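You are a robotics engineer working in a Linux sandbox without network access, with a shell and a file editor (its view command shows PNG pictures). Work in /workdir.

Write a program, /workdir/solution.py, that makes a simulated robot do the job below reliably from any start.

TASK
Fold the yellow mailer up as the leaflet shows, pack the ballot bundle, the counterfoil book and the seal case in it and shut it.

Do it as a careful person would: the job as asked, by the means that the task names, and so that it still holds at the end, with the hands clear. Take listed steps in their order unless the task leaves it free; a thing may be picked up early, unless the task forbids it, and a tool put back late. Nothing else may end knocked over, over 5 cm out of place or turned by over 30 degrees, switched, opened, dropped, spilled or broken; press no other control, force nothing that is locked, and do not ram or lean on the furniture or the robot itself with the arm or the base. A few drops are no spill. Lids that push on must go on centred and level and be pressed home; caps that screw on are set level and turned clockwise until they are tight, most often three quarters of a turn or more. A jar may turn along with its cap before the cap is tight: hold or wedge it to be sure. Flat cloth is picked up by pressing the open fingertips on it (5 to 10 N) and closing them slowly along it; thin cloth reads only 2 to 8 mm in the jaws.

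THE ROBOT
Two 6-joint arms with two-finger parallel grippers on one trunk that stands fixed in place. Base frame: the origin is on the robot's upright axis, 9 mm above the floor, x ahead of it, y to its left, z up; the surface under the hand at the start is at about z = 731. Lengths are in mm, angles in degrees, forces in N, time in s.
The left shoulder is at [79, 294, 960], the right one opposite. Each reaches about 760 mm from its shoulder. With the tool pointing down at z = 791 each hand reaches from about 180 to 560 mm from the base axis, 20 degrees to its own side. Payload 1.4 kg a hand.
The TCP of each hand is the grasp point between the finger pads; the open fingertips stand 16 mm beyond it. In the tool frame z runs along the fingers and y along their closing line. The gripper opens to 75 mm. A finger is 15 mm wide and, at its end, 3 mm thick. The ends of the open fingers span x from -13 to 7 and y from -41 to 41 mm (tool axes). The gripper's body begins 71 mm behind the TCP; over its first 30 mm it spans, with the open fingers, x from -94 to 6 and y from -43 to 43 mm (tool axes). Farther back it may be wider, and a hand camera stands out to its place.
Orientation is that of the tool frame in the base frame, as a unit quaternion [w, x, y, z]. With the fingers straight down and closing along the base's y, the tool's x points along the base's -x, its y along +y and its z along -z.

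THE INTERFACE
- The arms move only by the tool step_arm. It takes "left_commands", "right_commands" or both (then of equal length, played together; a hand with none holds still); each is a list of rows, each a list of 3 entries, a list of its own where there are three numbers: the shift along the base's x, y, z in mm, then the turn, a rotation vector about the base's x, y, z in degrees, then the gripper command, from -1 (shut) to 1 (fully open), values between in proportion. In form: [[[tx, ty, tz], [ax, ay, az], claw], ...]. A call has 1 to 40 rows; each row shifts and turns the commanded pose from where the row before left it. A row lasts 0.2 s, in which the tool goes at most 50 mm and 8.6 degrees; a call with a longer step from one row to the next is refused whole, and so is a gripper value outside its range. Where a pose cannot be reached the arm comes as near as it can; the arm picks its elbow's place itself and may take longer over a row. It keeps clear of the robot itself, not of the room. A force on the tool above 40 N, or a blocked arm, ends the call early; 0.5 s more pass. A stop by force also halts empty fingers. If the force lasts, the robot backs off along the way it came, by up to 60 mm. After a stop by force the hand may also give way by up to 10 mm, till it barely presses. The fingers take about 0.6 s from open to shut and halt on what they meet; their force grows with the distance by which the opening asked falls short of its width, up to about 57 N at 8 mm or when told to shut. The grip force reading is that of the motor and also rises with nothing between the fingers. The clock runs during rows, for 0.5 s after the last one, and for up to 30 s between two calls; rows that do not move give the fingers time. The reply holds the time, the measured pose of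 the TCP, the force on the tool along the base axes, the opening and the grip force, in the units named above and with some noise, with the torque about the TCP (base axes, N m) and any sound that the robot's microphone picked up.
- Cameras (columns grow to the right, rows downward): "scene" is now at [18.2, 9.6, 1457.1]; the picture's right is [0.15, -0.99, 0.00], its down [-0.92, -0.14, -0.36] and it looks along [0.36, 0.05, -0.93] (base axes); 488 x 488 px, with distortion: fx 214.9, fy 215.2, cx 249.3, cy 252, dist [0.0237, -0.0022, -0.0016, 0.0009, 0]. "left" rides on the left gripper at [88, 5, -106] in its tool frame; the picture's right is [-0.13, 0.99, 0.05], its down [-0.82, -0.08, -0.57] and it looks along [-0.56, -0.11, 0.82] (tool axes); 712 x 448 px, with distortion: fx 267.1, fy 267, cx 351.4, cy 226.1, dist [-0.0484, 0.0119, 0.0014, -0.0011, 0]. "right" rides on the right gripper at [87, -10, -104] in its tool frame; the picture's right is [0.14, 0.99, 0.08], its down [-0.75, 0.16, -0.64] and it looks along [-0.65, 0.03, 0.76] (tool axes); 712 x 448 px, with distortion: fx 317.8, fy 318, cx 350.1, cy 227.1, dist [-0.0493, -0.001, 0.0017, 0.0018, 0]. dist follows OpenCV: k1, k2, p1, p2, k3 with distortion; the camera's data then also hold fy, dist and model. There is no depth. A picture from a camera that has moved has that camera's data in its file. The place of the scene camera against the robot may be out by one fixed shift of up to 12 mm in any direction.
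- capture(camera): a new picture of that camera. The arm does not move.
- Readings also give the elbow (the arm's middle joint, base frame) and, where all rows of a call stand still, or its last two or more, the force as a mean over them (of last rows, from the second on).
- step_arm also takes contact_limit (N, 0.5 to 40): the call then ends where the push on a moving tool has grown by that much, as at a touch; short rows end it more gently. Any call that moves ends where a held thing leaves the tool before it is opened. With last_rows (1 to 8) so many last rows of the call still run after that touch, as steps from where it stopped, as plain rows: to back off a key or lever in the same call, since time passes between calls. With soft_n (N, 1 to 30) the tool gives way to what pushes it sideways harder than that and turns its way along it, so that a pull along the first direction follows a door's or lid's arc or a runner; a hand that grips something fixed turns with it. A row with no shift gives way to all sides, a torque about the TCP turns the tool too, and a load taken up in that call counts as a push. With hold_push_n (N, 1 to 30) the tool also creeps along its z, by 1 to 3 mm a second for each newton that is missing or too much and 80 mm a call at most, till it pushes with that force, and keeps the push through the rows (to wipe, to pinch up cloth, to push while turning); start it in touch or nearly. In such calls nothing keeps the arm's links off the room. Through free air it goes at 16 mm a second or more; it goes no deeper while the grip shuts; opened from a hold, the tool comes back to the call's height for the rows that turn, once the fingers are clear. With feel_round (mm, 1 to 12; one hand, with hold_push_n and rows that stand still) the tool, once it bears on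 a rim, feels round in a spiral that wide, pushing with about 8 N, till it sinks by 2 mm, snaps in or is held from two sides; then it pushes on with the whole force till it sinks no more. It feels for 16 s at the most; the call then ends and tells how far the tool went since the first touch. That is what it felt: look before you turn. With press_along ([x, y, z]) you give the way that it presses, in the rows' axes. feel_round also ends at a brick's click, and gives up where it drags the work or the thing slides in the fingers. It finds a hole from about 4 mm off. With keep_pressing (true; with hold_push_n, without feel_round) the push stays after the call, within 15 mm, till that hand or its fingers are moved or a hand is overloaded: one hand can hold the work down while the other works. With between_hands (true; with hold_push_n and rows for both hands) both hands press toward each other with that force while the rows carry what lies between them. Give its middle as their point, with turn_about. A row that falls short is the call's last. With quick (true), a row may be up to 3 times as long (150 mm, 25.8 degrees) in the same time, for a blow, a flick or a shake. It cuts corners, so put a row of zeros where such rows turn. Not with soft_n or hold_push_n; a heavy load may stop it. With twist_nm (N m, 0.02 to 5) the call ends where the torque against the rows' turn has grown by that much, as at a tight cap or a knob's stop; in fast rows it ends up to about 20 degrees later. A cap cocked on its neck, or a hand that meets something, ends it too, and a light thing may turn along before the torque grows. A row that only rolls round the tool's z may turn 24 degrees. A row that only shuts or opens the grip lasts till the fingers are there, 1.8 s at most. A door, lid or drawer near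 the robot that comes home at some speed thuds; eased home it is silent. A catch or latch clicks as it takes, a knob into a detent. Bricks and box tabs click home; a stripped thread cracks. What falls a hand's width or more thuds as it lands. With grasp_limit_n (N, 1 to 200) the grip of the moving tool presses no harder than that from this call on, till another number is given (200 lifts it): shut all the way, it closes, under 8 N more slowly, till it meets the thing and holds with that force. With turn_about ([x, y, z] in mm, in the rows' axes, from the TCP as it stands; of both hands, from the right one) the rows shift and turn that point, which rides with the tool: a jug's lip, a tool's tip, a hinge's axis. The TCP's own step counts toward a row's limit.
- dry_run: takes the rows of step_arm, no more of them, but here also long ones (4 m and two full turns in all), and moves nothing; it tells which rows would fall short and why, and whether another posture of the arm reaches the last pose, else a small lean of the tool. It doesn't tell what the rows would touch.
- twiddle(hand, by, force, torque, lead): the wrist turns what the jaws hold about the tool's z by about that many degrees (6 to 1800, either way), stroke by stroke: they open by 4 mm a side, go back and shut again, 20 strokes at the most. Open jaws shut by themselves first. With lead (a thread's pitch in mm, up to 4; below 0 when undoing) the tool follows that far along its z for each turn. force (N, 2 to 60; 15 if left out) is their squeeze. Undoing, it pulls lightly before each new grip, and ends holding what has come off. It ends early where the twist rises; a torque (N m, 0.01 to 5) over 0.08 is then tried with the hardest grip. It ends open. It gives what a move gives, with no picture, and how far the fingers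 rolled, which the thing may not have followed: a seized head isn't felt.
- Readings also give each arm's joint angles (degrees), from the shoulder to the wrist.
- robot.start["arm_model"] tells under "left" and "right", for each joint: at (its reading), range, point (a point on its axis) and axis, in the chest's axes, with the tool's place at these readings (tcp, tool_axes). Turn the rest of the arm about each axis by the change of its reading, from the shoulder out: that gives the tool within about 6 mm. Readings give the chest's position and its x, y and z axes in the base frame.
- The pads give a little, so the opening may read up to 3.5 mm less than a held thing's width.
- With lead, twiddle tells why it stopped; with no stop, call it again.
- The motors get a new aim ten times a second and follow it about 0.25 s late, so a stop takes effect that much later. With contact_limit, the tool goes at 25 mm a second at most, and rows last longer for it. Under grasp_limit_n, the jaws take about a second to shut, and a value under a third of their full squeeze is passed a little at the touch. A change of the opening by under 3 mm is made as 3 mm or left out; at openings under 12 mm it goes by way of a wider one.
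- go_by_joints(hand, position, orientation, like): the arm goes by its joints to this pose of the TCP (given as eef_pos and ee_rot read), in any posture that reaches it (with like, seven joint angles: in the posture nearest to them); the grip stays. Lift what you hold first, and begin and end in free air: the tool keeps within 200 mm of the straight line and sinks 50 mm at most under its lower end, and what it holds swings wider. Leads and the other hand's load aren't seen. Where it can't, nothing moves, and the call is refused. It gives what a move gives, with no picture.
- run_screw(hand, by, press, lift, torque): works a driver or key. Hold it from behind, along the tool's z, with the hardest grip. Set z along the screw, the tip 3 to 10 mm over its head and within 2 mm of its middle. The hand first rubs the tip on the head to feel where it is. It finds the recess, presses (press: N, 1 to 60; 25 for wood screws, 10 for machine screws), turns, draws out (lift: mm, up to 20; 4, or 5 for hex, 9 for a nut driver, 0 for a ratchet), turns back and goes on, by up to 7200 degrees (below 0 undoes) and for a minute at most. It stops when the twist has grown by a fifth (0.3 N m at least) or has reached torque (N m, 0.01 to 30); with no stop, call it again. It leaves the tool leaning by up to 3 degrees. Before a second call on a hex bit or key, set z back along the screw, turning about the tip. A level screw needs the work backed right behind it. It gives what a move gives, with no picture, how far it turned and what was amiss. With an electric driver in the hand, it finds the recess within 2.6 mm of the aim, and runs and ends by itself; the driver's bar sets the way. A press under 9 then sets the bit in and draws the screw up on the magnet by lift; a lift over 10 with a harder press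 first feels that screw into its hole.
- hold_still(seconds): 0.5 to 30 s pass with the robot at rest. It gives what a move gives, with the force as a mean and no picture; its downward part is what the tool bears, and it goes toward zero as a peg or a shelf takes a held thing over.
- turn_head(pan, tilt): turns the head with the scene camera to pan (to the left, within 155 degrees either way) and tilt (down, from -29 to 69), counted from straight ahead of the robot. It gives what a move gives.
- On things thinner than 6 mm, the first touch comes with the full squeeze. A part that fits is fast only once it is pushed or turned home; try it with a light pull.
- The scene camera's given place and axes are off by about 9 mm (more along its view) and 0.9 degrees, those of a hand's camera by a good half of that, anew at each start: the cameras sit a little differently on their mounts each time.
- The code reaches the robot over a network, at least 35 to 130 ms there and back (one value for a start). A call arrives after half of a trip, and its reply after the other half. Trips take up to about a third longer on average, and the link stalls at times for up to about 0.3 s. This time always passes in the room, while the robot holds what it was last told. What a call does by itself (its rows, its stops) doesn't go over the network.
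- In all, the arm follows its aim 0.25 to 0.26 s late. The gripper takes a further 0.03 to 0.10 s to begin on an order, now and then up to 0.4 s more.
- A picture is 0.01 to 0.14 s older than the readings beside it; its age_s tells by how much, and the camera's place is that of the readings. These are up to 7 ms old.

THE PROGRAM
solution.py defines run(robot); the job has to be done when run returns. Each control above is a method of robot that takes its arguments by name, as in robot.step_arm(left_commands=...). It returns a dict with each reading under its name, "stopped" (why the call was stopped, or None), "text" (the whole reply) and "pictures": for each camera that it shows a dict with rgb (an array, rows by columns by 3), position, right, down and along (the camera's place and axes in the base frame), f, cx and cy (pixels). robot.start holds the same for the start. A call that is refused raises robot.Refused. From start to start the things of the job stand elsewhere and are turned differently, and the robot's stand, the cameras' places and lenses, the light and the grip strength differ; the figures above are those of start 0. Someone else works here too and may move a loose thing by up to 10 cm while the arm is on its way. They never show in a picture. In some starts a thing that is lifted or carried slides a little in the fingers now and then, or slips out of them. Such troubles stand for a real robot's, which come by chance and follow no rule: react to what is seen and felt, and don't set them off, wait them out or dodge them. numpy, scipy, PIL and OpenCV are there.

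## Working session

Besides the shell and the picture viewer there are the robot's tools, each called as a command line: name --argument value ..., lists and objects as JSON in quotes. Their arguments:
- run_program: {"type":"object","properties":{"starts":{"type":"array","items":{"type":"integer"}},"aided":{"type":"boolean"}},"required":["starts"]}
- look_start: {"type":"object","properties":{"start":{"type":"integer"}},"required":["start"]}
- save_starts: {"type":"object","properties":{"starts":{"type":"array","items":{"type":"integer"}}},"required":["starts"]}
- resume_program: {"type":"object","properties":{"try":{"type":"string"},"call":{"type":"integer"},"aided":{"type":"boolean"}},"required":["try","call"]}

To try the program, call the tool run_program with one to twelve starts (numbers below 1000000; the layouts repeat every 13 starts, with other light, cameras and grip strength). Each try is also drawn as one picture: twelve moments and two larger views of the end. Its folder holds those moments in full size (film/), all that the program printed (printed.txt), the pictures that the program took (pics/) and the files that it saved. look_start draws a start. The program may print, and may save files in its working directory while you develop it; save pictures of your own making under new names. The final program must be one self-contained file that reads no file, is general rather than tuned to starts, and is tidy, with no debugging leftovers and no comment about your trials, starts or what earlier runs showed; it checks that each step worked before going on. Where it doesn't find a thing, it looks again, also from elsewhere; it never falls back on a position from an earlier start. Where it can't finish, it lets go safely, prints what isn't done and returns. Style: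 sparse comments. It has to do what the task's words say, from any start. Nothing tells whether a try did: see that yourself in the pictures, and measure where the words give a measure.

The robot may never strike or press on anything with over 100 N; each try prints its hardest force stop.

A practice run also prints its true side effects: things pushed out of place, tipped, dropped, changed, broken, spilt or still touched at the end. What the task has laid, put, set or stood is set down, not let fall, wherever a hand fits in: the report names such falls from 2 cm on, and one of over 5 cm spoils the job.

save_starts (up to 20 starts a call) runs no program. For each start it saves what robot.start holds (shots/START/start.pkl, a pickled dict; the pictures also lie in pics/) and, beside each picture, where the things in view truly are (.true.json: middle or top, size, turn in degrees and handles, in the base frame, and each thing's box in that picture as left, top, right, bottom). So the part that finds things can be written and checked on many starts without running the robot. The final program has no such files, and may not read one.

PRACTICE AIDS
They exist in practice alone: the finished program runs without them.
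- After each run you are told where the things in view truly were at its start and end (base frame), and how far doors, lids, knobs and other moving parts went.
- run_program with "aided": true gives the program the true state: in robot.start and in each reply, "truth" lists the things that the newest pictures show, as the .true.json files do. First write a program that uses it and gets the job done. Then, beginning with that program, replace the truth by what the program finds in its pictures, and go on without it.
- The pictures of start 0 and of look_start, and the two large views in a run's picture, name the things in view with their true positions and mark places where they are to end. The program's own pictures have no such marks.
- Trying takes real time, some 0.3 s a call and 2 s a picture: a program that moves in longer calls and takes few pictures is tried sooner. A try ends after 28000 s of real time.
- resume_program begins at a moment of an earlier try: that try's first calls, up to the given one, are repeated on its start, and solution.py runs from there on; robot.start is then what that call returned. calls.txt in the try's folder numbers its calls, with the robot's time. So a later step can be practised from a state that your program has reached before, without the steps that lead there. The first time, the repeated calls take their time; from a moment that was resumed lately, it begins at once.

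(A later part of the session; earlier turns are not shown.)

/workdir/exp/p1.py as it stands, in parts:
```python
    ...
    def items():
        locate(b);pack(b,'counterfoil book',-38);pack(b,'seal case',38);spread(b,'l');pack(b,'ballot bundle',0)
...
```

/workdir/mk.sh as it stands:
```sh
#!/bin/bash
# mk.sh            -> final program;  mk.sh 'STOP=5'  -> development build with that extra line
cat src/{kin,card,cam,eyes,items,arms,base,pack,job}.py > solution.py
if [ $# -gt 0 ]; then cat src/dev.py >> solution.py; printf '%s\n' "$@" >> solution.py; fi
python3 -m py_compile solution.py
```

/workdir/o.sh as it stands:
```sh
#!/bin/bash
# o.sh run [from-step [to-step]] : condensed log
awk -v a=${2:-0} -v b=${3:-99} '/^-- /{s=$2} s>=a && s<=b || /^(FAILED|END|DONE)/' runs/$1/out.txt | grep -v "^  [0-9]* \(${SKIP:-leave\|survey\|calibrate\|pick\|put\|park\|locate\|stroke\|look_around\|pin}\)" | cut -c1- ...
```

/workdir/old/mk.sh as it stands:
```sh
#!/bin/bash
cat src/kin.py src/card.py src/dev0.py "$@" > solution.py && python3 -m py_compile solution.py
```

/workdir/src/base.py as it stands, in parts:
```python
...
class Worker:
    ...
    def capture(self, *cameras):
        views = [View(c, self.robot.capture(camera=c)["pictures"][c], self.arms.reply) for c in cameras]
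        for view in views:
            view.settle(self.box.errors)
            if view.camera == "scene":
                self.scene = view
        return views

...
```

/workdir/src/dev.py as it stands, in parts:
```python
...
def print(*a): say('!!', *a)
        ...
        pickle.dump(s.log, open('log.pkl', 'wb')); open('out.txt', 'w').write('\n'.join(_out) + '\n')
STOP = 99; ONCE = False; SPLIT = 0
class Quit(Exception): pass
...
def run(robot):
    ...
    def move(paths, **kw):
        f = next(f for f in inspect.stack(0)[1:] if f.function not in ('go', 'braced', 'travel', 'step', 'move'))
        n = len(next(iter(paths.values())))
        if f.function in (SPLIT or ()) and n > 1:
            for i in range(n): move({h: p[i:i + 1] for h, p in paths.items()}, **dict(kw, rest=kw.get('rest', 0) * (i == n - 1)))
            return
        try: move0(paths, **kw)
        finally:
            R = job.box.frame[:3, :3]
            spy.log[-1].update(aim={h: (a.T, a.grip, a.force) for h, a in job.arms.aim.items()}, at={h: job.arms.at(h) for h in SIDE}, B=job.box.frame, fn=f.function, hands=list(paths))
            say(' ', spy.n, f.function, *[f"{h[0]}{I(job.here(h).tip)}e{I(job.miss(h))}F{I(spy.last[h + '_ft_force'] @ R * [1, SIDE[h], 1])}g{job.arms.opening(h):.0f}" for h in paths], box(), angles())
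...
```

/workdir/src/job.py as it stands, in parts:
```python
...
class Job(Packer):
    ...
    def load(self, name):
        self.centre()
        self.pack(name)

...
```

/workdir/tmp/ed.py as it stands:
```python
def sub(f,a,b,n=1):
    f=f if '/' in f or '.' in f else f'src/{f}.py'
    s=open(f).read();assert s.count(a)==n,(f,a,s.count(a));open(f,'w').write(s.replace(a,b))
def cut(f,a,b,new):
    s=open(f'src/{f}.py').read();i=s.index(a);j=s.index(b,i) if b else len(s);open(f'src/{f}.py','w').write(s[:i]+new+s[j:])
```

run_program --starts '[0,1,2,6,8,11]' --aided true

```text
start 0: the program ran to its end; ended at 904 s after 465 calls; force stops 0; side effects: none; picture: runs/080_start0/film.png
truly, at the start (base frame, mm): yellow mailer middle [376.0, -17.0, 733.0], turned -98.0 degrees; ballot bundle middle [529.0, 334.0, 739.0], turned 98.0 degrees; yellow mailer inside top [380.0, -18.0, 734.0], turned -98.0 degrees; counterfoil book middle [549.0, -268.0, 739.0], turned 46.0 degrees; seal case middle [283.0, 393.0, 739.0], turned 85.0 degrees; yellow mailer left inner wall middle [406.0, 205.0, 733.0], turned to 0.0 degrees (shut 90.0, open 0.0); yellow mailer left wall top middle [401.0, 166.0, 733.0], turned to 0.0 degrees (shut 90.0, open 0.0); yellow mailer left front ear middle [294.0, 130.0, 733.0], turned to -0.0 degrees (shut 90.0, open 0.0); yellow mailer left outer wall middle [396.0, 126.0, 733.0], turned to 0.0 degrees (shut 90.0, open 0.0); yellow mailer left back ear middle [495.0, 103.0, 733.0], turned to 0.0 degrees (shut 90.0, open 0.0); yellow mailer front wall middle [275.0, -4.0, 733.0], turned to 0.0 degrees (shut 90.0, open 0.0); yellow mailer right inner wall middle [347.0, -240.0, 733.0], turned to 0.0 degrees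 (shut 90.0, open 0.0); yellow mailer right wall top middle [352.0, -201.0, 733.0], turned to 0.0 degrees (shut 90.0, open 0.0); yellow mailer back wall middle [479.0, -31.0, 733.0], turned to 0.0 degrees (shut 90.0, open 0.0); yellow mailer left lid wing middle [596.0, 79.0, 733.0], turned to 0.0 degrees (shut 90.0, open 0.0); yellow mailer right outer wall middle [357.0, -161.0, 733.0], turned to -0.0 degrees (shut 90.0, open 0.0)
truly, at the end (base frame, mm): yellow mailer middle [436.0, 16.0, 733.0], turned -80.0 degrees; yellow mailer left wall top middle [417.0, 119.0, 806.0], turned to 80.5 degrees (shut 90.0, open 0.0); yellow mailer left outer wall middle [417.0, 123.0, 770.0], turned to 89.7 degrees (shut 90.0, open 0.0); yellow mailer left inner wall middle [418.0, 116.0, 771.0], turned to 98.9 degrees (shut 90.0, open 0.0); yellow mailer right front ear middle [418.0, -94.0, 768.0], turned to 89.6 degrees (shut 90.0, open 0.0); yellow mailer right wall top middle [454.0, -88.0, 806.0], turned to 88.9 degrees (shut 90.0, open 0.0); yellow mailer right outer wall middle [455.0, -91.0, 770.0], turned to 89.6 degrees (shut 90.0, open 0.0); yellow mailer right inner wall middle [453.0, -84.0, 770.0], turned to 90.5 degrees (shut 90.0, open 0.0); yellow mailer right lid wing middle [453.0, -78.0, 776.0], turned to 92.4 degrees (shut 90.0, open 0.0); yellow mailer lid middle [436.0, 16.0, 803.0], turned to 91.4 degrees (shut 90.0, open 0.0); yellow mailer front wall middle [370.0, 4.0, 769.0], turned to 89.3 degrees (shut 90.0, open 0.0); yellow mailer tuck flap middle [373.0, 5.0, 768.0], turned to 88.3 degrees (shut 90.0, open 0.0); leaflet middle [750.0, -361.0, 864.0], turned -90.0 degrees
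truly, parts that move: yellow mailer left inner wall turns from 90 (shut) to 0 (open) degrees: 0 at the start, 0 to 116.8 on the way, 98.9 at the end; yellow mailer left wall top turns from 90 (shut) to 0 (open) degrees: 0 at the start, -0.1 to 84.1 on the way, 80.5 at the end; yellow mailer left front ear turns from 90 (shut) to 0 (open) degrees: -0 at the start, -72.6 to 171.9 on the way, 89.6 at the end; yellow mailer left outer wall turns from 90 (shut) to 0 (open) degrees: 0 at the start, 0 to 90.4 on the way, 89.7 at the end; yellow mailer left back ear turns from 90 (shut) to 0 (open) degrees: 0 at the start, -29.6 to 155.5 on the way, 89.6 at the end; yellow mailer front wall turns from 90 (shut) to 0 (open) degrees: 0 at the start, 0 to 159.8 on the way, 89.3 at the end; yellow mailer right inner wall turns from 90 (shut) to 0 (open) degrees: 0 at the start, 0 to 108.4 on the way, 90.5 at the end; yellow mailer right wall top turns from 90 (shut) to 0 (open) degrees: 0 at the start, -0.3 to 94.3 on the way, 88.9 at the end

start 1: the program ran to its end; ended at 935 s after 491 calls; force stops 0; side effects: none; picture: runs/080_start1/film.png
truly, at the start (base frame, mm): yellow mailer middle [393.0, -127.0, 733.0], turned -87.0 degrees; ballot bundle middle [598.0, 215.0, 739.0], turned 31.0 degrees; yellow mailer inside top [397.0, -127.0, 734.0], turned -87.0 degrees; counterfoil book middle [619.0, 84.0, 739.0], turned -165.0 degrees; seal case middle [498.0, -422.0, 739.0], turned -43.0 degrees; yellow mailer front wall middle [290.0, -132.0, 733.0], turned to 0.0 degrees (shut 90.0, open 0.0); yellow mailer right front ear middle [298.0, -267.0, 733.0], turned to -0.0 degrees (shut 90.0, open 0.0); yellow mailer right outer wall middle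 [400.0, -272.0, 733.0], turned to -0.0 degrees (shut 90.0, open 0.0); yellow mailer right wall top middle [402.0, -312.0, 733.0], turned to 0.0 degrees (shut 90.0, open 0.0); yellow mailer back wall middle [496.0, -122.0, 733.0], turned to -0.0 degrees (shut 90.0, open 0.0); yellow mailer right back ear middle [501.0, -257.0, 733.0], turned to 0.0 degrees (shut 90.0, open 0.0); yellow mailer right inner wall middle [404.0, -351.0, 733.0], turned to 0.0 degrees (shut 90.0, open 0.0); yellow mailer left front ear middle [285.0, 3.0, 733.0], turned to -0.0 degrees (shut 90.0, open 0.0); yellow mailer left outer wall middle [386.0, 18.0, 733.0], turned to 0.0 degrees (shut 90.0, open 0.0); yellow mailer left back ear middle [488.0, 13.0, 733.0], turned to 0.0 degrees (shut 90.0, open 0.0); yellow mailer left wall top middle [384.0, 58.0, 733.0], turned to 0.0 degrees (shut 90.0, open 0.0)
truly, at the end (base frame, mm): yellow mailer middle [410.0, 7.0, 733.0], turned -83.0 degrees; ballot bundle middle [415.0, 72.0, 742.0], turned 1.0 degrees; yellow mailer inside top [414.0, 8.0, 734.0], turned -83.0 degrees; counterfoil book middle [432.0, -45.0, 742.0], turned -164.0 degrees; seal case middle [416.0, 9.0, 742.0], turned 7.0 degrees; yellow mailer left lid wing middle [432.0, 109.0, 870.0], turned to 87.8 degrees (shut 90.0, open 0.0); yellow mailer left wall top middle [397.0, 112.0, 807.0], turned to 78.3 degrees (shut 90.0, open 0.0); yellow mailer left outer wall middle [396.0, 115.0, 770.0], turned to 89.7 degrees (shut 90.0, open 0.0); yellow mailer left inner wall middle [397.0, 108.0, 771.0], turned to 101.0 degrees (shut 90.0, open 0.0); yellow mailer right wall top middle [423.0, -97.0, 806.0], turned to 89.5 degrees (shut 90.0, open 0.0); yellow mailer right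 lid wing middle [457.0, -82.0, 870.0], turned to 93.9 degrees (shut 90.0, open 0.0); yellow mailer right outer wall middle [424.0, -100.0, 770.0], turned to 89.6 degrees (shut 90.0, open 0.0); yellow mailer right inner wall middle [423.0, -93.0, 770.0], turned to 89.9 degrees (shut 90.0, open 0.0); yellow mailer right back ear middle [459.0, -92.0, 768.0], turned to 89.6 degrees (shut 90.0, open 0.0); yellow mailer tuck flap middle [438.0, 11.0, 946.0], turned to 67.7 degrees (shut 90.0, open 0.0); yellow mailer lid middle [472.0, 15.0, 871.0], turned to 1.7 degrees (shut 90.0, open 0.0)
truly, parts that move: yellow mailer front wall turns from 90 (shut) to 0 (open) degrees: 0 at the start, 0 to 159.4 on the way, 90.3 at the end; yellow mailer right front ear turns from 90 (shut) to 0 (open) degrees: -0 at the start, -71.1 to 172 on the way, 89.6 at the end; yellow mailer right outer wall turns from 90 (shut) to 0 (open) degrees: -0 at the start, -0 to 90.3 on the way, 89.6 at the end; yellow mailer right wall top turns from 90 (shut) to 0 (open) degrees: 0 at the start, -0.3 to 97.6 on the way, 89.5 at the end; yellow mailer back wall turns from 90 (shut) to 0 (open) degrees: -0 at the start, -0.9 to 149.5 on the way, 90.9 at the end; yellow mailer right back ear turns from 90 (shut) to 0 (open) degrees: 0 at the start, -29.8 to 166.5 on the way, 89.6 at the end; yellow mailer right inner wall turns from 90 (shut) to 0 (open) degrees: 0 at the start, 0 to 108.6 on the way, 89.9 at the end; yellow mailer left front ear turns from 90 (shut) to 0 (open) degrees: -0 at the start, -71.1 to 172 on the way, 89.6 at the end

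start 2: the program ran to its end; ended at 353 s after 289 calls; force stops 0; side effects: none; picture: runs/080_start2/film.png
truly, at the start (base frame, mm): yellow mailer middle [405.0, 147.0, 744.0], turned -83.0 degrees; ballot bundle middle [606.0, 421.0, 750.0], turned 79.0 degrees; yellow mailer inside top [409.0, 148.0, 745.0], turned -83.0 degrees; counterfoil book middle [472.0, -287.0, 750.0], turned -18.0 degrees; seal case middle [417.0, 557.0, 750.0], turned -45.0 degrees; yellow mailer right front ear middle [319.0, 2.0, 744.0], turned to -0.0 degrees (shut 90.0, open 0.0); yellow mailer left wall top middle [384.0, 331.0, 744.0], turned to 0.0 degrees (shut 90.0, open 0.0); yellow mailer front wall middle [303.0, 136.0, 744.0], turned to 0.0 degrees (shut 90.0, open 0.0); yellow mailer left inner wall middle [379.0, 370.0, 744.0], turned to 0.0 degrees (shut 90.0, open 0.0); yellow mailer left outer wall middle [388.0, 291.0, 744.0], turned to 0.0 degrees (shut 90.0, open 0.0); yellow mailer left front ear middle [288.0, 270.0, 744.0], turned to -0.0 degrees (shut 90.0, open 0.0); yellow mailer right outer wall middle [422.0, 3.0, 744.0], turned to -0.0 degrees (shut 90.0, open 0.0); yellow mailer right wall top middle [426.0, -36.0, 744.0], turned to 0.0 degrees (shut 90.0, open 0.0); yellow mailer right inner wall middle [431.0, -75.0, 744.0], turned to 0.0 degrees (shut 90.0, open 0.0); yellow mailer left back ear middle [490.0, 293.0, 744.0], turned to 0.0 degrees (shut 90.0, open 0.0); yellow mailer right back ear middle [521.0, 25.0, 744.0], turned to 0.0 degrees (shut 90.0, open 0.0)
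truly, at the end (base frame, mm): yellow mailer middle [405.0, 147.0, 744.0], turned -83.0 degrees; ballot bundle middle [604.0, 421.0, 750.0], turned 14.0 degrees; yellow mailer inside top [409.0, 148.0, 745.0], turned -83.0 degrees; counterfoil book middle [473.0, -303.0, 750.0], turned 0.0 degrees; seal case middle [417.0, 557.0, 750.0], turned -45.0 degrees; yellow mailer left front ear middle [288.0, 270.0, 744.0], turned to -0.0 degrees (shut 90.0, open 0.0); yellow mailer left outer wall middle [388.0, 291.0, 744.0], turned to 0.0 degrees (shut 90.0, open 0.0); yellow mailer left wall top middle [384.0, 331.0, 744.0], turned to 0.0 degrees (shut 90.0, open 0.0); yellow mailer left inner wall middle [379.0, 370.0, 744.0], turned to 0.0 degrees (shut 90.0, open 0.0); yellow mailer front wall middle [303.0, 136.0, 744.0], turned to 0.0 degrees (shut 90.0, open 0.0); yellow mailer left back ear middle [490.0, 293.0, 744.0], turned to 0.0 degrees (shut 90.0, open 0.0); yellow mailer back wall middle [507.0, 159.0, 744.0], turned to -0.0 degrees (shut 90.0, open 0.0); yellow mailer right inner wall middle [431.0, -75.0, 744.0], turned to 0.0 degrees (shut 90.0, open 0.0); yellow mailer right wall top middle [426.0, -36.0, 744.0], turned to 0.0 degrees (shut 90.0, open 0.0); yellow mailer right front ear middle [319.0, 2.0, 744.0], turned to -0.0 degrees (shut 90.0, open 0.0); yellow mailer left lid wing middle [594.0, 295.0, 744.0], turned to 0.0 degrees (shut 90.0, open 0.0)
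truly, parts that move: yellow mailer right front ear turns from 90 (shut) to 0 (open) degrees: -0 at the start, -0 to -0 on the way, -0 at the end; yellow mailer left wall top turns from 90 (shut) to 0 (open) degrees: 0 at the start, 0 to 0 on the way, 0 at the end; yellow mailer front wall turns from 90 (shut) to 0 (open) degrees: 0 at the start, 0 to 0 on the way, 0 at the end; yellow mailer left inner wall turns from 90 (shut) to 0 (open) degrees: 0 at the start, 0 to 0 on the way, 0 at the end; yellow mailer left outer wall turns from 90 (shut) to 0 (open) degrees: 0 at the start, 0 to 0 on the way, 0 at the end; yellow mailer left front ear turns from 90 (shut) to 0 (open) degrees: -0 at the start, -0 to -0 on the way, -0 at the end; yellow mailer right outer wall turns from 90 (shut) to 0 (open) degrees: -0 at the start, -0 to -0 on the way, -0 at the end; yellow mailer right wall top turns from 90 (shut) to 0 (open) degrees: 0 at the start, 0 to 0 on the way, 0 at the end

start 6: the program ran to its end; ended at 124 s after 80 calls; force stops 0; side effects: none; picture: runs/080_start6/film.png
truly, at the start (base frame, mm): yellow mailer middle [305.0, -95.0, 751.0], turned -77.0 degrees; ballot bundle middle [440.0, 167.0, 758.0], turned -73.0 degrees; yellow mailer inside top [309.0, -94.0, 753.0], turned -77.0 degrees; counterfoil book middle [233.0, 263.0, 758.0], turned -50.0 degrees; seal case middle [394.0, -409.0, 758.0], turned -104.0 degrees; yellow mailer right outer wall middle [337.0, -236.0, 751.0], turned to -0.0 degrees (shut 90.0, open 0.0); yellow mailer right wall top middle [346.0, -275.0, 751.0], turned to 0.0 degrees (shut 90.0, open 0.0); yellow mailer left wall top middle [264.0, 85.0, 751.0], turned to 0.0 degrees (shut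 90.0, open 0.0); yellow mailer left inner wall middle [256.0, 124.0, 751.0], turned to 0.0 degrees (shut 90.0, open 0.0); yellow mailer left outer wall middle [273.0, 47.0, 751.0], turned to 0.0 degrees (shut 90.0, open 0.0); yellow mailer left back ear middle [374.0, 59.0, 751.0], turned to 0.0 degrees (shut 90.0, open 0.0); yellow mailer right inner wall middle [354.0, -313.0, 751.0], turned to 0.0 degrees (shut 90.0, open 0.0); yellow mailer right front ear middle [236.0, -249.0, 751.0], turned to -0.0 degrees (shut 90.0, open 0.0); yellow mailer right back ear middle [434.0, -204.0, 751.0], turned to 0.0 degrees (shut 90.0, open 0.0); yellow mailer front wall middle [205.0, -117.0, 751.0], turned to 0.0 degrees (shut 90.0, open 0.0); yellow mailer left lid wing middle [478.0, 72.0, 751.0], turned to 0.0 degrees (shut 90.0, open 0.0)
truly, at the end (base frame, mm): yellow mailer middle [305.0, -95.0, 751.0], turned -77.0 degrees; ballot bundle middle [440.0, 167.0, 758.0], turned -73.0 degrees; yellow mailer inside top [309.0, -94.0, 753.0], turned -77.0 degrees; counterfoil book middle [358.0, 440.0, 758.0], turned 26.0 degrees; seal case middle [394.0, -409.0, 758.0], turned -104.0 degrees; yellow mailer right outer wall middle [337.0, -236.0, 751.0], turned to -0.0 degrees (shut 90.0, open 0.0); yellow mailer right wall top middle [346.0, -275.0, 751.0], turned to 0.0 degrees (shut 90.0, open 0.0); yellow mailer right front ear middle [236.0, -249.0, 751.0], turned to -0.0 degrees (shut 90.0, open 0.0); yellow mailer right inner wall middle [354.0, -313.0, 751.0], turned to 0.0 degrees (shut 90.0, open 0.0); yellow mailer right back ear middle [434.0, -204.0, 751.0], turned to 0.0 degrees (shut 90.0, open 0.0); yellow mailer left inner wall middle [256.0, 124.0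, 751.0], turned to 0.0 degrees (shut 90.0, open 0.0); yellow mailer front wall middle [205.0, -117.0, 751.0], turned to 0.0 degrees (shut 90.0, open 0.0); yellow mailer left wall top middle [264.0, 85.0, 751.0], turned to 0.0 degrees (shut 90.0, open 0.0); yellow mailer back wall middle [406.0, -72.0, 751.0], turned to -0.0 degrees (shut 90.0, open 0.0); yellow mailer left back ear middle [374.0, 59.0, 751.0], turned to 0.0 degrees (shut 90.0, open 0.0); yellow mailer left outer wall middle [273.0, 47.0, 751.0], turned to 0.0 degrees (shut 90.0, open 0.0)
truly, parts that move: yellow mailer right outer wall turns from 90 (shut) to 0 (open) degrees: -0 at the start, -0 to -0 on the way, -0 at the end; yellow mailer right wall top turns from 90 (shut) to 0 (open) degrees: 0 at the start, 0 to 0 on the way, 0 at the end; yellow mailer left wall top turns from 90 (shut) to 0 (open) degrees: 0 at the start, 0 to 0 on the way, 0 at the end; yellow mailer left inner wall turns from 90 (shut) to 0 (open) degrees: 0 at the start, 0 to 0 on the way, 0 at the end; yellow mailer left outer wall turns from 90 (shut) to 0 (open) degrees: 0 at the start, 0 to 0 on the way, 0 at the end; yellow mailer left back ear turns from 90 (shut) to 0 (open) degrees: 0 at the start, 0 to 0 on the way, 0 at the end; yellow mailer right inner wall turns from 90 (shut) to 0 (open) degrees: 0 at the start, 0 to 0 on the way, 0 at the end; yellow mailer right front ear turns from 90 (shut) to 0 (open) degrees: -0 at the start, -0 to -0 on the way, -0 at the end

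start 8: the program ran to its end; ended at 1130 s after 560 calls; force stops 0; side effects: none; picture: runs/080_start8/film.png
truly, at the start (base frame, mm): yellow mailer middle [413.0, 3.0, 732.0], turned -59.0 degrees; ballot bundle middle [379.0, -323.0, 738.0], turned -178.0 degrees; yellow mailer inside top [416.0, 5.0, 733.0], turned -59.0 degrees; counterfoil book middle [446.0, 327.0, 738.0], turned 106.0 degrees; seal case middle [653.0, 295.0, 738.0], turned 177.0 degrees; yellow mailer front wall middle [325.0, -51.0, 732.0], turned to 0.0 degrees (shut 90.0, open 0.0); yellow mailer right front ear middle [396.0, -166.0, 732.0], turned to -0.0 degrees (shut 90.0, open 0.0); yellow mailer left inner wall middle [297.0, 194.0, 732.0], turned to 0.0 degrees (shut 90.0, open 0.0); yellow mailer left wall top middle [317.0, 161.0, 732.0], turned to 0.0 degrees (shut 90.0, open 0.0); yellow mailer left outer wall middle [338.0, 127.0, 732.0], turned to 0.0 degrees (shut 90.0, open 0.0); yellow mailer left front ear middle [256.0, 66.0, 732.0], turned to -0.0 degrees (shut 90.0, open 0.0); yellow mailer right outer wall middle [488.0, -122.0, 732.0], turned to 0.0 degrees (shut 90.0, open 0.0); yellow mailer left back ear middle [430.0, 171.0, 732.0], turned to 0.0 degrees (shut 90.0, open 0.0); yellow mailer right wall top middle [509.0, -156.0, 732.0], turned to 0.0 degrees (shut 90.0, open 0.0); yellow mailer right inner wall middle [529.0, -189.0, 732.0], turned to 0.0 degrees (shut 90.0, open 0.0); yellow mailer back wall middle [501.0, 56.0, 732.0], turned to -0.0 degrees (shut 90.0, open 0.0)
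truly, at the end (base frame, mm): yellow mailer middle [415.0, -3.0, 732.0], turned -86.0 degrees; yellow mailer left wall top middle [408.0, 102.0, 806.0], turned to 78.7 degrees (shut 90.0, open 0.0); yellow mailer right wall top middle [422.0, -108.0, 805.0], turned to 90.2 degrees (shut 90.0, open 0.0); yellow mailer right front ear middle [385.0, -110.0, 767.0], turned to 89.6 degrees (shut 90.0, open 0.0); yellow mailer left front ear middle [372.0, 100.0, 767.0], turned to 89.6 degrees (shut 90.0, open 0.0); yellow mailer left outer wall middle [408.0, 106.0, 769.0], turned to 89.7 degrees (shut 90.0, open 0.0); yellow mailer right outer wall middle [422.0, -111.0, 769.0], turned to 89.6 degrees (shut 90.0, open 0.0); yellow mailer left inner wall middle [408.0, 99.0, 770.0], turned to 100.6 degrees (shut 90.0, open 0.0); yellow mailer right inner wall middle [422.0, -104.0, 769.0], turned to 89.3 degrees (shut 90.0, open 0.0); yellow mailer right lid wing middle [422.0, -98.0, 775.0], turned to 93.0 degrees (shut 90.0, open 0.0); yellow mailer front wall middle [348.0, -7.0, 768.0], turned to 89.3 degrees (shut 90.0, open 0.0); yellow mailer tuck flap middle [351.0, -7.0, 767.0], turned to 88.7 degrees (shut 90.0, open 0.0); yellow mailer lid middle [415.0, -3.0, 803.0], turned to 91.0 degrees (shut 90.0, open 0.0); yellow mailer back wall middle [481.0, 2.0, 769.0], turned to 91.0 degrees (shut 90.0, open 0.0); leaflet middle [735.0, -372.0, 863.0], turned -91.0 degrees
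truly, parts that move: yellow mailer front wall turns from 90 (shut) to 0 (open) degrees: 0 at the start, 0 to 159.2 on the way, 89.3 at the end; yellow mailer right front ear turns from 90 (shut) to 0 (open) degrees: -0 at the start, -70.2 to 172 on the way, 89.6 at the end; yellow mailer left inner wall turns from 90 (shut) to 0 (open) degrees: 0 at the start, 0 to 141.2 on the way, 100.6 at the end; yellow mailer left wall top turns from 90 (shut) to 0 (open) degrees: 0 at the start, -0.1 to 82.7 on the way, 78.7 at the end; yellow mailer left outer wall turns from 90 (shut) to 0 (open) degrees: 0 at the start, 0 to 90.4 on the way, 89.7 at the end; yellow mailer left front ear turns from 90 (shut) to 0 (open) degrees: -0 at the start, -70.2 to 171.9 on the way, 89.6 at the end; yellow mailer right outer wall turns from 90 (shut) to 0 (open) degrees: 0 at the start, 0 to 90.3 on the way, 89.6 at the end; yellow mailer left back ear turns from 90 (shut) to 0 (open) degrees: 0 at the start, -29.6 to 156.2 on the way, 89.6 at the end

start 11: the program ran to its end; ended at 1165 s after 627 calls; force stops 0; side effects: none; picture: runs/080_start11/film.png
truly, at the start (base frame, mm): yellow mailer middle [418.0, 143.0, 738.0], turned -169.0 degrees; ballot bundle middle [547.0, 353.0, 744.0], turned -20.0 degrees; yellow mailer inside top [419.0, 139.0, 739.0], turned -169.0 degrees; counterfoil book middle [367.0, -268.0, 744.0], turned -141.0 degrees; seal case middle [372.0, 339.0, 744.0], turned 107.0 degrees; yellow mailer right back ear middle [305.0, 18.0, 738.0], turned to 0.0 degrees (shut 90.0, open 0.0); yellow mailer right front ear middle [266.0, 217.0, 738.0], turned to -0.0 degrees (shut 90.0, open 0.0); yellow mailer right lid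 wing middle [335.0, -82.0, 738.0], turned to 0.0 degrees (shut 90.0, open 0.0); yellow mailer right wall top middle [237.0, 108.0, 738.0], turned to 0.0 degrees (shut 90.0, open 0.0); yellow mailer right outer wall middle [276.0, 115.0, 738.0], turned to -0.0 degrees (shut 90.0, open 0.0); yellow mailer front wall middle [398.0, 244.0, 738.0], turned to 0.0 degrees (shut 90.0, open 0.0); yellow mailer right inner wall middle [198.0, 100.0, 738.0], turned to 0.0 degrees (shut 90.0, open 0.0); yellow mailer back wall middle [438.0, 42.0, 738.0], turned to -0.0 degrees (shut 90.0, open 0.0); yellow mailer lid middle [457.0, -57.0, 738.0], turned to 0.0 degrees (shut 90.0, open 0.0); yellow mailer left front ear middle [531.0, 269.0, 738.0], turned to -0.0 degrees (shut 90.0, open 0.0); yellow mailer tuck flap middle [476.0, -153.0, 738.0], turned to -0.0 degrees (shut 90.0, open 0.0)
truly, at the end (base frame, mm): yellow mailer middle [401.0, -3.0, 738.0], turned -86.0 degrees; yellow mailer left wall top middle [394.0, 102.0, 811.0], turned to 84.4 degrees (shut 90.0, open 0.0); yellow mailer right wall top middle [408.0, -108.0, 811.0], turned to 88.2 degrees (shut 90.0, open 0.0); yellow mailer right front ear middle [371.0, -111.0, 773.0], turned to 89.6 degrees (shut 90.0, open 0.0); yellow mailer left front ear middle [357.0, 99.0, 773.0], turned to 89.6 degrees (shut 90.0, open 0.0); yellow mailer left outer wall middle [394.0, 105.0, 775.0], turned to 89.7 degrees (shut 90.0, open 0.0); yellow mailer right outer wall middle [408.0, -112.0, 775.0], turned to 89.6 degrees (shut 90.0, open 0.0); yellow mailer left inner wall middle [394.0, 98.0, 775.0], turned to 95.0 degrees (shut 90.0, open 0.0); yellow mailer right inner wall middle [408.0, -104.0, 775.0], turned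 to 91.3 degrees (shut 90.0, open 0.0); yellow mailer right lid wing middle [408.0, -98.0, 781.0], turned to 94.4 degrees (shut 90.0, open 0.0); yellow mailer lid middle [401.0, -3.0, 808.0], turned to 91.0 degrees (shut 90.0, open 0.0); yellow mailer front wall middle [334.0, -8.0, 774.0], turned to 89.3 degrees (shut 90.0, open 0.0); yellow mailer tuck flap middle [337.0, -8.0, 773.0], turned to 88.7 degrees (shut 90.0, open 0.0); yellow mailer back wall middle [467.0, 1.0, 774.0], turned to 91.0 degrees (shut 90.0, open 0.0); leaflet middle [717.0, -430.0, 869.0], turned -89.0 degrees
truly, parts that move: yellow mailer right back ear turns from 90 (shut) to 0 (open) degrees: 0 at the start, -29.1 to 169.3 on the way, 89.6 at the end; yellow mailer right front ear turns from 90 (shut) to 0 (open) degrees: -0 at the start, -73.7 to 172 on the way, 89.6 at the end; yellow mailer right lid wing turns from 90 (shut) to 0 (open) degrees: 0 at the start, 0 to 170.3 on the way, 94.4 at the end; yellow mailer right wall top turns from 90 (shut) to 0 (open) degrees: 0 at the start, -0.3 to 94.1 on the way, 88.2 at the end; yellow mailer right outer wall turns from 90 (shut) to 0 (open) degrees: -0 at the start, -0 to 90.4 on the way, 89.6 at the end; yellow mailer front wall turns from 90 (shut) to 0 (open) degrees: 0 at the start, 0 to 160.2 on the way, 89.3 at the end; yellow mailer right inner wall turns from 90 (shut) to 0 (open) degrees: 0 at the start, 0 to 113.1 on the way, 91.3 at the end; yellow mailer back wall turns from 90 (shut) to 0 (open) degrees: -0 at the start, -0.9 to 149.4 on the way, 91 at the end
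```

```bash
cd /workdir; cat > s.sh <<'EOF'
#!/bin/bash
for d in runs/$1*; do echo "## $d"; grep "^!!\|^FAILED\|^DONE\|>>\|Error" $d/out.txt | grep -v "click, click\|left the tool" | cut -c1-${W:-150} | uniq -c | head -${N:-14}; done
EOF
chmod +x s.sh; ./s.sh 080
```

```text
## runs/080_start0
      1 DONE
## runs/080_start1
      2 !! fold the lid: the tuck has slipped from the fingers
      1 DONE
## runs/080_start11
      1 !! latch the right wall: the tabs do not click
      1 DONE
## runs/080_start2
     20 !! slide the mailer: the mailer has moved
      1 FAILED 2 lay the mailer straight could not slide the mailer
## runs/080_start6
      4 !! put the ballot bundle aside: the ballot bundle is not under the hand
      1 FAILED 1 clear a space could not put the ballot bundle aside
## runs/080_start8
      1 !! latch the left wall: the tabs do not click
      1 DONE
```

View /workdir/runs/080_start0/film.png

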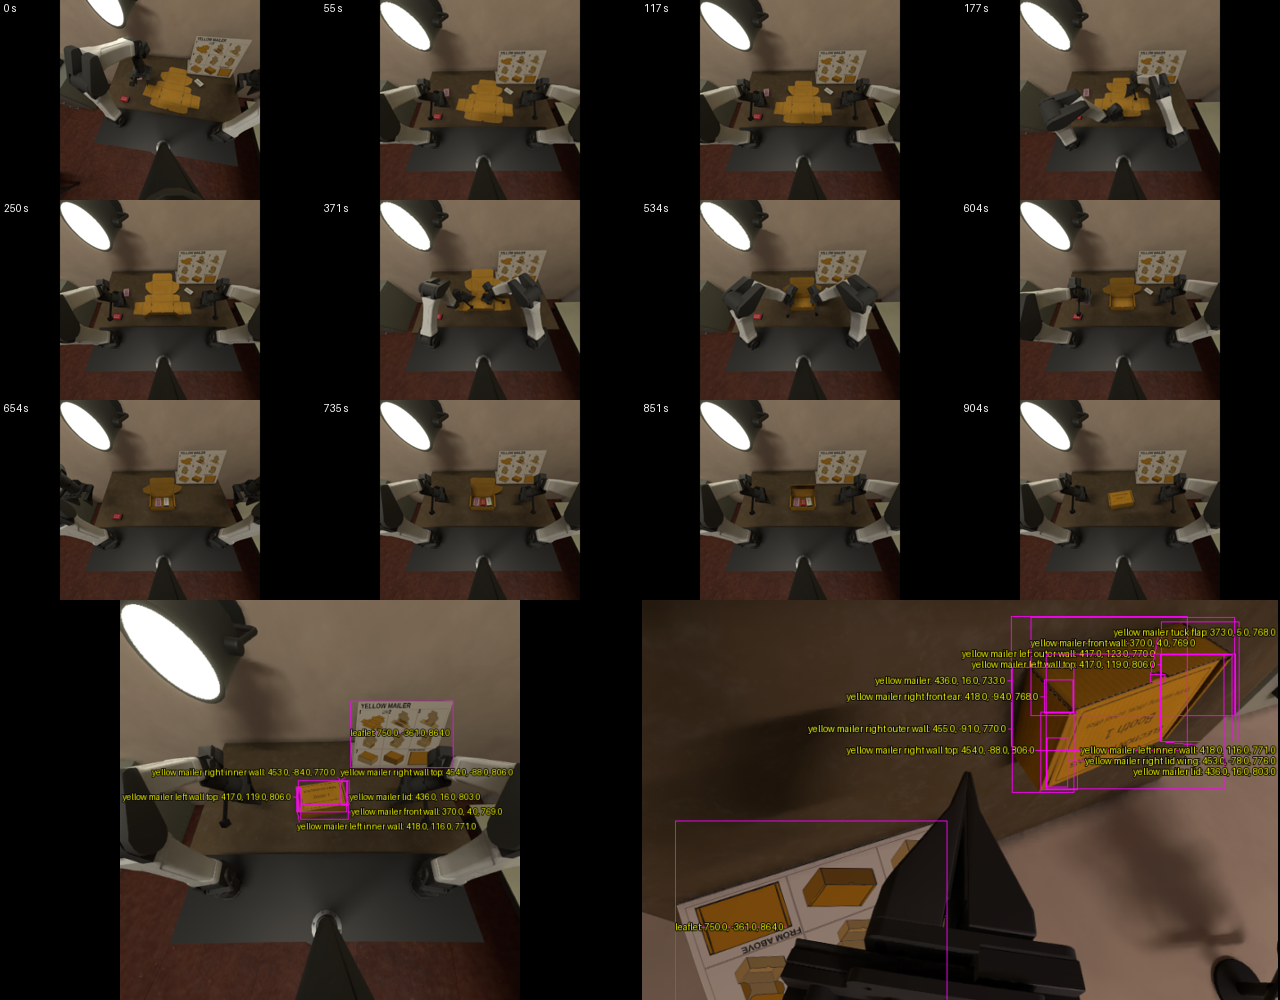

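```bash
cd /workdir && SKIP='survey\|let_go' ./o.sh 080_start1 18 19 | head -60; echo;  SKIP='survey\|let_go' ./o.sh 080_start0 19 19 | head -30
```

```text
-- 18 fold the tuck
  433 clamp l[-66 55 42]e[-1 1 0]F[-1 1 1]g40 box[1 -1 0] 
  434 clamp l[-66 55 42]e[0 0 -1]F[0 1 0]g2 box[1 -1 0] 
  435 tow l[-66 55 42]e[-1 2 -2]F[-2 0 4]g2 box[-2 -1 0] 
 * 437 see 0.95 [407 0 1] box[1 -1 0] lt=90/81 li=90/99 rt=102/90 ri=78/90
  438 crease_tuck r[71 40 236]e[0 1 -2]F[-5 1 0]g50 box[1 -1 0] 
  439 crease_tuck r[71 40 236]e[2 0 -1]F[1 1 2]g2 box[1 -1 0] 
  441 crease_tuck r[86 40 195]e[3 3 5]F[-4 2 2]g2 l[-63 56 42]e[-4 0 -2]F[2 -1 6]g2 box[2 0 0] b=85 lid=-15 tuck=104
  442 crease_tuck r[44 40 227]e[0 1 0]F[-1 2 0]g2 l[-63 56 42]e[-1 2 -2]F[-1 1 5]g2 box[2 0 0] b=90 lid=2 tuck=40
  443 crease_tuck r[44 40 227]e[0 1 1]F[-1 1 0]g30 box[2 0 0] 
  444 leave r[-67 249 139]e[1 0 -3]F[-2 -2 0]g0 box[2 0 0] 
  445 leave l[-63 251 139]e[2 2 0]F[-1 0 0]g0 box[2 0 0] 
 * 449 see 0.97 [409 0 1] box[0 -1 0] tuck=44/40 lt=90/81 li=90/99 rt=102/90 ri=78/90
== 18 call 450 t=865
-- 19 shut the lid
  451 clamp l[-14 105 51]e[0 -2 0]F[-1 0 1]g40 box[0 -1 0] 
  452 clamp l[-14 105 51]e[2 -2 0]F[-1 1 1]g9 box[0 -4 0] lw=90
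  453 tow l[-14 105 51]e[0 -2 -1]F[-2 0 2]g9 box[0 -3 0] 
 * 455 see 0.88 [409 -3 0] box[1 -1 0] lt=90/81 li=90/100 rt=102/90 ri=78/90
  456 span_tuck r[88 40 248]e[-1 -1 1]F[-5 1 -2]g70 box[1 -1 0] 
  457 span_tuck r[51 40 170]e[-5 4 29]F[-1 3 16]g42 l[-12 107 51]e[0 -2 -1]F[0 -1 5]g9 box[1 -1 0] lid=12 tuck=90
  458 leave l[-63 253 139]e[1 1 -2]F[-2 -1 0]g0 box[1 0 0] tuck=101 lt=80
 * 460 see 0.76 [414 0 1] box[-4 -2 -1] b=97/91 lid=0/13 tuck=103/101 lt=90/80 li=90/100 rt=102/90 ri=78/90
!! fold the lid: the tuck has slipped from the fingers
 * 470 see 0.84 [409 -3 0] box[1 0 0] lid=83/2 tuck=90/58 lt=90/80 li=90/100 lw=20/88 rt=102/90 ri=78/90 rw=18/94
  471 clamp l[-14 105 51]e[1 -4 -1]F[-2 1 1]g40 box[1 0 0] 
  472 clamp l[-14 105 51]e[2 -3 0]F[0 1 0]g9 box[1 -5 0] li=101
  473 tow l[-14 105 51]e[0 -6 -1]F[1 -4 4]g9 box[0 -8 -1] 
 * 475 see 0.79 [410 -11 -1] box[0 3 0] b=96/91 lid=82/1 tuck=90/58 lt=90/79 li=90/101 lw=20/88 rt=102/90 rw=17/94
  476 span_tuck r[88 40 248]e[1 1 -2]F[-1 1 -1]g70 box[-1 3 0] 
  477 span_tuck r[51 40 170]e[-1 3 27]F[-1 4 17]g42 l[-15 115 51]e[0 -6 -1]F[2 -2 2]g9 box[-1 4 0] lid=6 tuck=104
  478 leave l[-68 260 139]e[1 0 0]F[-2 -1 -1]g0 box[-5 20 8] lid=11 tuck=118
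 * 480 see 0.70 [406 13 8] box[-1 -3 -1] lid=89/11 tuck=87/118 lt=90/78 lw=20/88 rt=102/90 ri=78/90 rw=17/94
!! fold the lid: the tuck has slipped from the fingers
 * 490 see 0.76 [404 8 8] box[1 -1 0] lid=85/2 tuck=88/68 lt=90/78 li=90/101 lw=22/88 rt=102/90 ri=78/90 rw=16/94
 * 490 see 0.27 [532 18 1] box[-127 -8 6] lid=90/2 tuck=87/68 lt=90/78 li=90/101 lw=20/88 rt=102/90 ri=78/90 rw=17/94
== 19 call 491 t=935
DONE
END f=90 b=91 tuck=68 lfe=90 lbe=90 lo=90 lt=78 li=101 lw=88 rfe=90 rbe=90 ro=90 rt=90 ri=90 rw=94 wall 1133

-- 19 shut the lid
  443 clamp l[-14 105 51]e[-1 0 1]F[-2 1 0]g40 box[-1 0 0] 
  444 clamp l[-14 105 51]e[1 -2 1]F[-1 0 1]g9 box[-1 -1 0] li=99 lw=90
  445 tow l[-14 105 51]e[1 -2 0]F[2 -1 4]g9 box[0 -1 0] 
 * 447 see 0.90 [410 -3 0] box[0 1 0] lt=90/82 li=90/99 lw=94/90 rt=78/89
  448 span_tuck r[88 40 248]e[-1 1 -2]F[-3 1 0]g70 box[0 1 0] 
  449 span_tuck r[51 40 170]e[-4 2 28]F[0 4 17]g41 l[-14 107 51]e[1 -2 0]F[2 -3 3]g9 box[0 1 0] lid=10 tuck=92
  450 leave l[-64 253 142]e[0 1 2]F[-3 0 0]g0 box[7 13 6] lid=17 tuck=106 lt=81
 * 452 see 0.61 [416 13 6] box[0 -2 0] b=101/91 lid=-0/17 tuck=115/106 lt=90/81 lw=95/89 rt=78/89 ri=99/90
  453 lower_lid r[-31 40 87]e[2 -3 5]F[-2 1 7]g41 box[21 2 4] lid=71 tuck=112
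  454 lower_lid l[-3 45 130]e[1 0 2]F[-1 1 1]g0 box[21 2 4] 
  455 lower_lid l[-13 45 104]e[-1 3 -1]F[0 1 2]g0 box[21 2 4] lid=76
  456 lower_lid r[-72 74 114]e[1 -2 2]F[1 -1 -2]g52 box[21 2 4] f=88 tuck=99
  457 lower_lid r[-93 254 142]e[0 -2 0]F[-2 -1 0]g0 box[21 2 4] 
  459 shut l[-19 45 75]e[0 5 -2]F[0 2 13]g0 box[21 2 4] lid=91 tuck=88
  460 shut l[-19 45 143]e[1 -1 3]F[-1 0 -2]g0 box[21 2 4] 
 * 464 see 0.98 [437 17 10] box[-1 0 0] lid=84/91 lt=90/80 li=90/99
== 19 call 465 t=904
DONE
END f=89 b=91 lid=91 tuck=88 lfe=90 lbe=90 lo=90 lt=80 li=99 lw=89 rfe=90 rbe=90 ro=90 rt=89 ri=90 rw=92 wall 1133
```

```bash
cd /workdir && for r in 078_start10 080_start8 080_start11; do SKIP='survey\|let_go\|clamp' ./o.sh $r 19 19 | head -${N:-22}; done; ls runs/080_start1/pics | tail -14; cat tmp/p.py
```

```text
-- 19 shut the lid
  536 tow l[-14 105 51]e[0 -1 -1]F[-1 2 4]g9 box[-1 0 0] 
 * 538 see 0.85 [409 0 0] box[-1 0 0] lt=88/78 li=90/102
  539 span_tuck r[58 210 208]e[0 1 -2]F[-3 0 -1]g70 box[-1 0 0] rw=93
  540 span_tuck r[88 125 248]e[-1 -2 0]F[-5 0 -1]g70 box[-1 0 0] tuck=44
  541 span_tuck r[88 40 248]e[1 0 -1]F[-1 0 0]g70 box[-1 0 0] 
  542 span_tuck r[70 40 238]e[3 -1 4]F[4 0 1]g70 l[-14 104 51]e[0 -1 -1]F[-1 1 5]g9 box[-1 0 0] tuck=48
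  543 span_tuck r[57 40 220]e[7 2 1]F[2 1 3]g70 l[-14 104 51]e[0 0 -2]F[-1 1 4]g9 box[-1 0 0] tuck=75
  544 span_tuck r[53 40 200]e[9 2 4]F[2 0 6]g70 l[-14 104 51]e[0 0 -2]F[-1 2 3]g9 box[-1 0 0] tuck=99
  545 span_tuck r[48 40 180]e[0 1 -5]F[0 0 4]g50 l[-14 104 51]e[0 0 -2]F[-1 0 6]g9 box[-1 0 0] tuck=127
  546 span_tuck r[51 40 170]e[-2 2 -2]F[-1 -1 4]g41 l[-14 104 51]e[0 0 -2]F[-1 2 7]g9 box[-1 0 0] tuck=136
  547 leave l[-66 250 132]e[2 3 -1]F[-2 -1 0]g0 box[-1 0 0] rbe=90 ro=90 ri=92
  548 lower_lid r[23 40 161]e[-3 5 -5]F[2 -2 2]g41 box[-7 -4 0] lid=10 tuck=140
  549 lower_lid r[2 40 146]e[0 5 -1]F[3 -1 2]g42 box[-8 -3 1] lid=23
  550 lower_lid r[-15 40 127]e[1 5 3]F[1 2 4]g42 box[-8 -3 1] lid=37
  551 lower_lid r[-25 40 107]e[-3 5 -5]F[-1 0 4]g42 box[-8 -3 1] lid=57
  >> 552 ['stopped in row 4 (right hand): the held thing left the tool; the commanded pose is now the measured one']
  553 lower_lid r[-31 40 87]e[-3 5 -2]F[-2 1 7]g41 box[-7 -2 1] lid=69
  554 lower_lid l[4 145 149]e[0 -1 1]F[-3 0 -1]g0 box[-7 -2 1] 
  555 lower_lid l[-3 45 130]e[-3 0 1]F[0 0 0]g0 box[-7 -2 1] 
  556 lower_lid l[-13 45 104]e[-2 3 -3]F[0 1 7]g0 box[-7 -2 1] lid=72
  557 lower_lid r[-31 40 87]e[-2 5 -1]F[-2 1 4]g44 box[-7 -2 1] 
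-- 19 shut the lid
  540 tow l[-14 105 51]e[2 -2 1]F[-1 1 7]g9 box[1 -2 1] 
 * 542 see 0.83 [412 -1 1] box[-1 -1 0] lt=90/80 li=90/100 lw=94/88 rt=103/90
  543 span_tuck r[88 40 248]e[-2 -1 -1]F[-5 2 -1]g70 box[-1 -1 0] 
  544 span_tuck r[51 40 170]e[1 3 32]F[-1 4 17]g42 l[-15 106 51]e[2 -2 1]F[4 -1 2]g9 box[-1 -1 0] lid=8 tuck=93
  545 leave l[-62 252 141]e[1 1 1]F[-3 -1 -1]g0 box[-1 -1 0] lid=3 tuck=117
 * 547 see 0.90 [412 0 1] box[-1 -2 -1] tuck=123/132 lt=90/79 lw=93/88 rt=103/90 ri=79/89
  548 lower_lid r[-31 40 87]e[-1 -1 -1]F[-3 3 9]g41 box[-2 -1 -1] lid=69 tuck=137
  549 lower_lid l[-3 45 130]e[0 -2 1]F[-2 1 0]g0 box[-2 -1 -1] 
  550 lower_lid l[-13 45 104]e[-2 3 -2]F[3 2 5]g0 box[-2 -1 -1] lid=72
  551 lower_lid r[-72 74 114]e[2 -2 2]F[0 -1 -2]g49 box[2 -3 2] tuck=102
  552 lower_lid r[-70 249 141]e[-1 -1 -1]F[-1 -2 0]g0 box[2 -3 2] 
  554 shut l[-19 45 75]e[3 2 -1]F[0 2 13]g0 box[2 -3 2] lid=91 tuck=89
  555 shut l[-19 45 143]e[1 -1 3]F[-1 0 0]g0 box[2 -3 2] 
 * 559 see 0.98 [414 -1 4] box[0 -1 0] lid=86/91 lt=90/79 li=90/101
== 19 call 560 t=1130
DONE
END f=89 b=91 lid=91 tuck=89 lfe=90 lbe=90 lo=90 lt=79 li=101 lw=89 rfe=90 rbe=90 ro=90 rt=90 ri=89 rw=93 wall 1383
-- 19 shut the lid
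  607 tow l[-14 105 51]e[0 1 0]F[2 -2 2]g9 box[0 2 1] 
 * 609 see 0.95 [410 1 1] box[0 1 1] lt=90/85 li=90/95 rt=75/88
  610 span_tuck r[88 40 248]e[-1 0 0]F[-3 0 -2]g70 box[0 1 1] 
  611 span_tuck r[51 40 170]e[-5 2 -2]F[0 0 3]g41 l[-13 104 51]e[-1 1 0]F[0 -2 3]g9 box[-1 1 1] tuck=135
  612 leave l[-62 249 136]e[0 1 -1]F[-3 -2 0]g0 box[-1 1 1] lt=84
 * 614 see 0.98 [410 3 1] box[-1 -1 0] tuck=134/135 lt=90/84 rt=75/88 ri=101/91
  615 lower_lid r[-31 40 87]e[-3 3 -3]F[-2 2 7]g41 box[-11 -2 -1] lid=69 tuck=142
  616 lower_lid l[-3 45 130]e[-1 0 -1]F[-1 0 0]g0 box[-10 -2 -1] 
  617 lower_lid l[-13 45 104]e[0 4 -2]F[0 2 4]g0 box[-10 -2 -1] 
  618 lower_lid r[-72 74 114]e[1 -2 3]F[1 -1 -3]g50 box[-5 -5 3] tuck=104
  619 lower_lid r[-70 252 136]e[1 0 -1]F[-2 0 -1]g0 box[-5 -5 3] 
  621 shut l[-19 45 75]e[5 2 0]F[1 1 14]g0 box[-5 -5 3] lid=91 tuck=89
  622 shut l[-19 45 143]e[1 -1 3]F[0 1 -1]g0 box[-5 -5 3] 
 * 626 see 0.99 [405 -2 4] box[0 0 1] lid=85/91 lt=90/84 li=90/95 rw=90/94
== 19 call 627 t=1165
DONE
END f=89 b=91 lid=91 tuck=89 lfe=90 lbe=90 lo=90 lt=84 li=95 lw=89 rfe=90 rbe=90 ro=90 rt=88 ri=91 rw=94 wall 1456
512_right.json
512_right.png
513_scene.json
513_scene.png
517_left.json
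517_left.png
518_right.json
518_right.png
526_left.json
526_left.png
527_right.json
527_right.png
528_scene.json
528_scene.png
# p.py run call[,call...] [scale] : tile pictures
import pickle,sys,numpy as np,cv2
L={e['n']:e for e in pickle.load(open(f'runs/{sys.argv[1]}/log.pkl','rb'))};k=float(sys.argv[3]) if sys.argv[3:] else 1
I=[]
for n in map(int,sys.argv[2].split(',')):
    c,p=next(iter(L[n]['reply']['pictures'].items()));im=np.asarray(p['rgb'],np.uint8)
    if c=='scene': im=cv2.resize(im[120:344,130:370],None,fx=2,fy=2)
    I.append(cv2.resize(im,None,fx=k,fy=k,interpolation=cv2.INTER_AREA))
cv2.imwrite('tmp/a.png',np.hstack(I)[...,::-1])
```

```bash
cd /workdir && python3 - <<'EOF'
import pickle,numpy as np
L={e['n']:e for e in pickle.load(open('runs/080_start1/log.pkl','rb'))}
for n in (456,457,458,459,476,477,478,479):
    r=L[n]['last'];print(n,L[n]['call'],r['right_eef_pos'],r['right_ft_force'],r['right_opening'],r['right_finger_force'])
EOF
python3 tmp/p.py 080_start1 459,460
```

```text
456 step_arm [500.5, -52.3, 992.2] [-4.8, -0.9, -2.3] 70.0 0.2
457 step_arm [459.7, -54.1, 945.2] [-1.1, -3.5, 16.0] 41.8 1.8
458 step_arm [458.3, -53.7, 942.4] [-2.1, -4.0, 12.7] 41.5 1.5
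459 capture [458.3, -53.7, 942.4] [-2.1, -4.0, 12.7] 41.5 1.5
476 step_arm [502.4, -63.7, 989.2] [-0.6, -0.7, -0.6] 70.0 0.1
477 step_arm [463.5, -62.2, 943.3] [-1.4, -4.1, 16.8] 41.8 0.8
478 step_arm [460.8, -45.5, 935.4] [-0.5, 0.4, 8.4] 41.5 0.5
479 capture [460.8, -45.5, 935.4] [-0.5, 0.4, 8.4] 41.5 0.5
```

View /workdir/tmp/a.png

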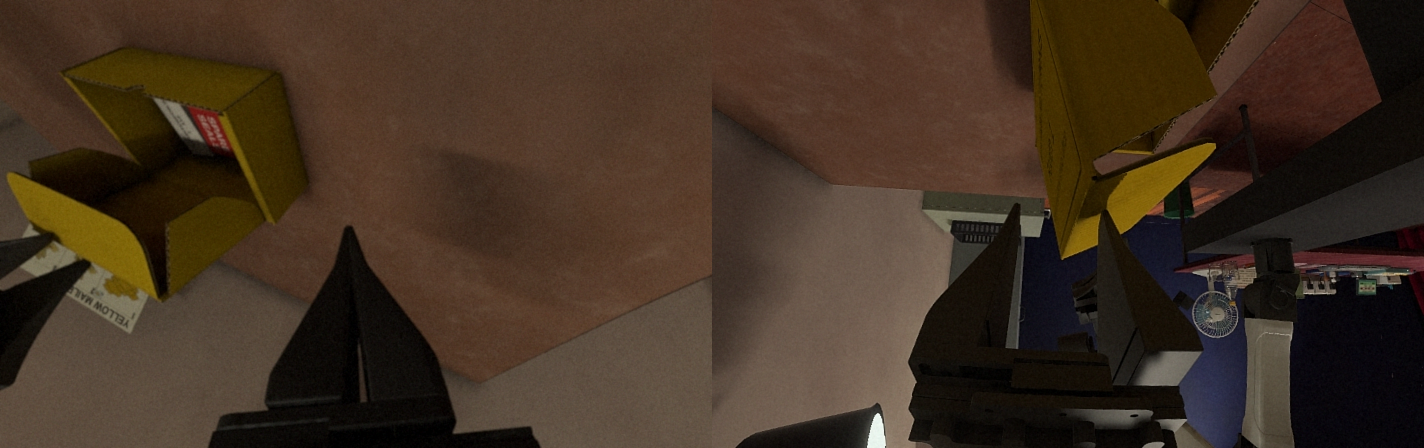

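```bash
cd /workdir && cat > tmp/e.py <<'EOF'
exec(open('tmp/ed.py').read())
sub('dev','''            for i in range(n): move({h: p[i:i + 1] for h, p in paths.items()}, **dict(kw, rest=kw.get('rest', 0) * (i == n - 1)))
''','''            for i in range(n):
                move({h: p[i:i + 1] for h, p in paths.items()}, **dict(kw, rest=kw.get('rest', 0) * (i == n - 1)))
                for c in PICS: spy.capture(camera=c)
''')
sub('dev','SPLIT = 0','SPLIT = 0; PICS = ()')
EOF
python3 tmp/e.py && ./mk.sh 'ONCE=1' "SPLIT=('span_tuck',)" "PICS=('right',)"
```

```text
(no output)
```

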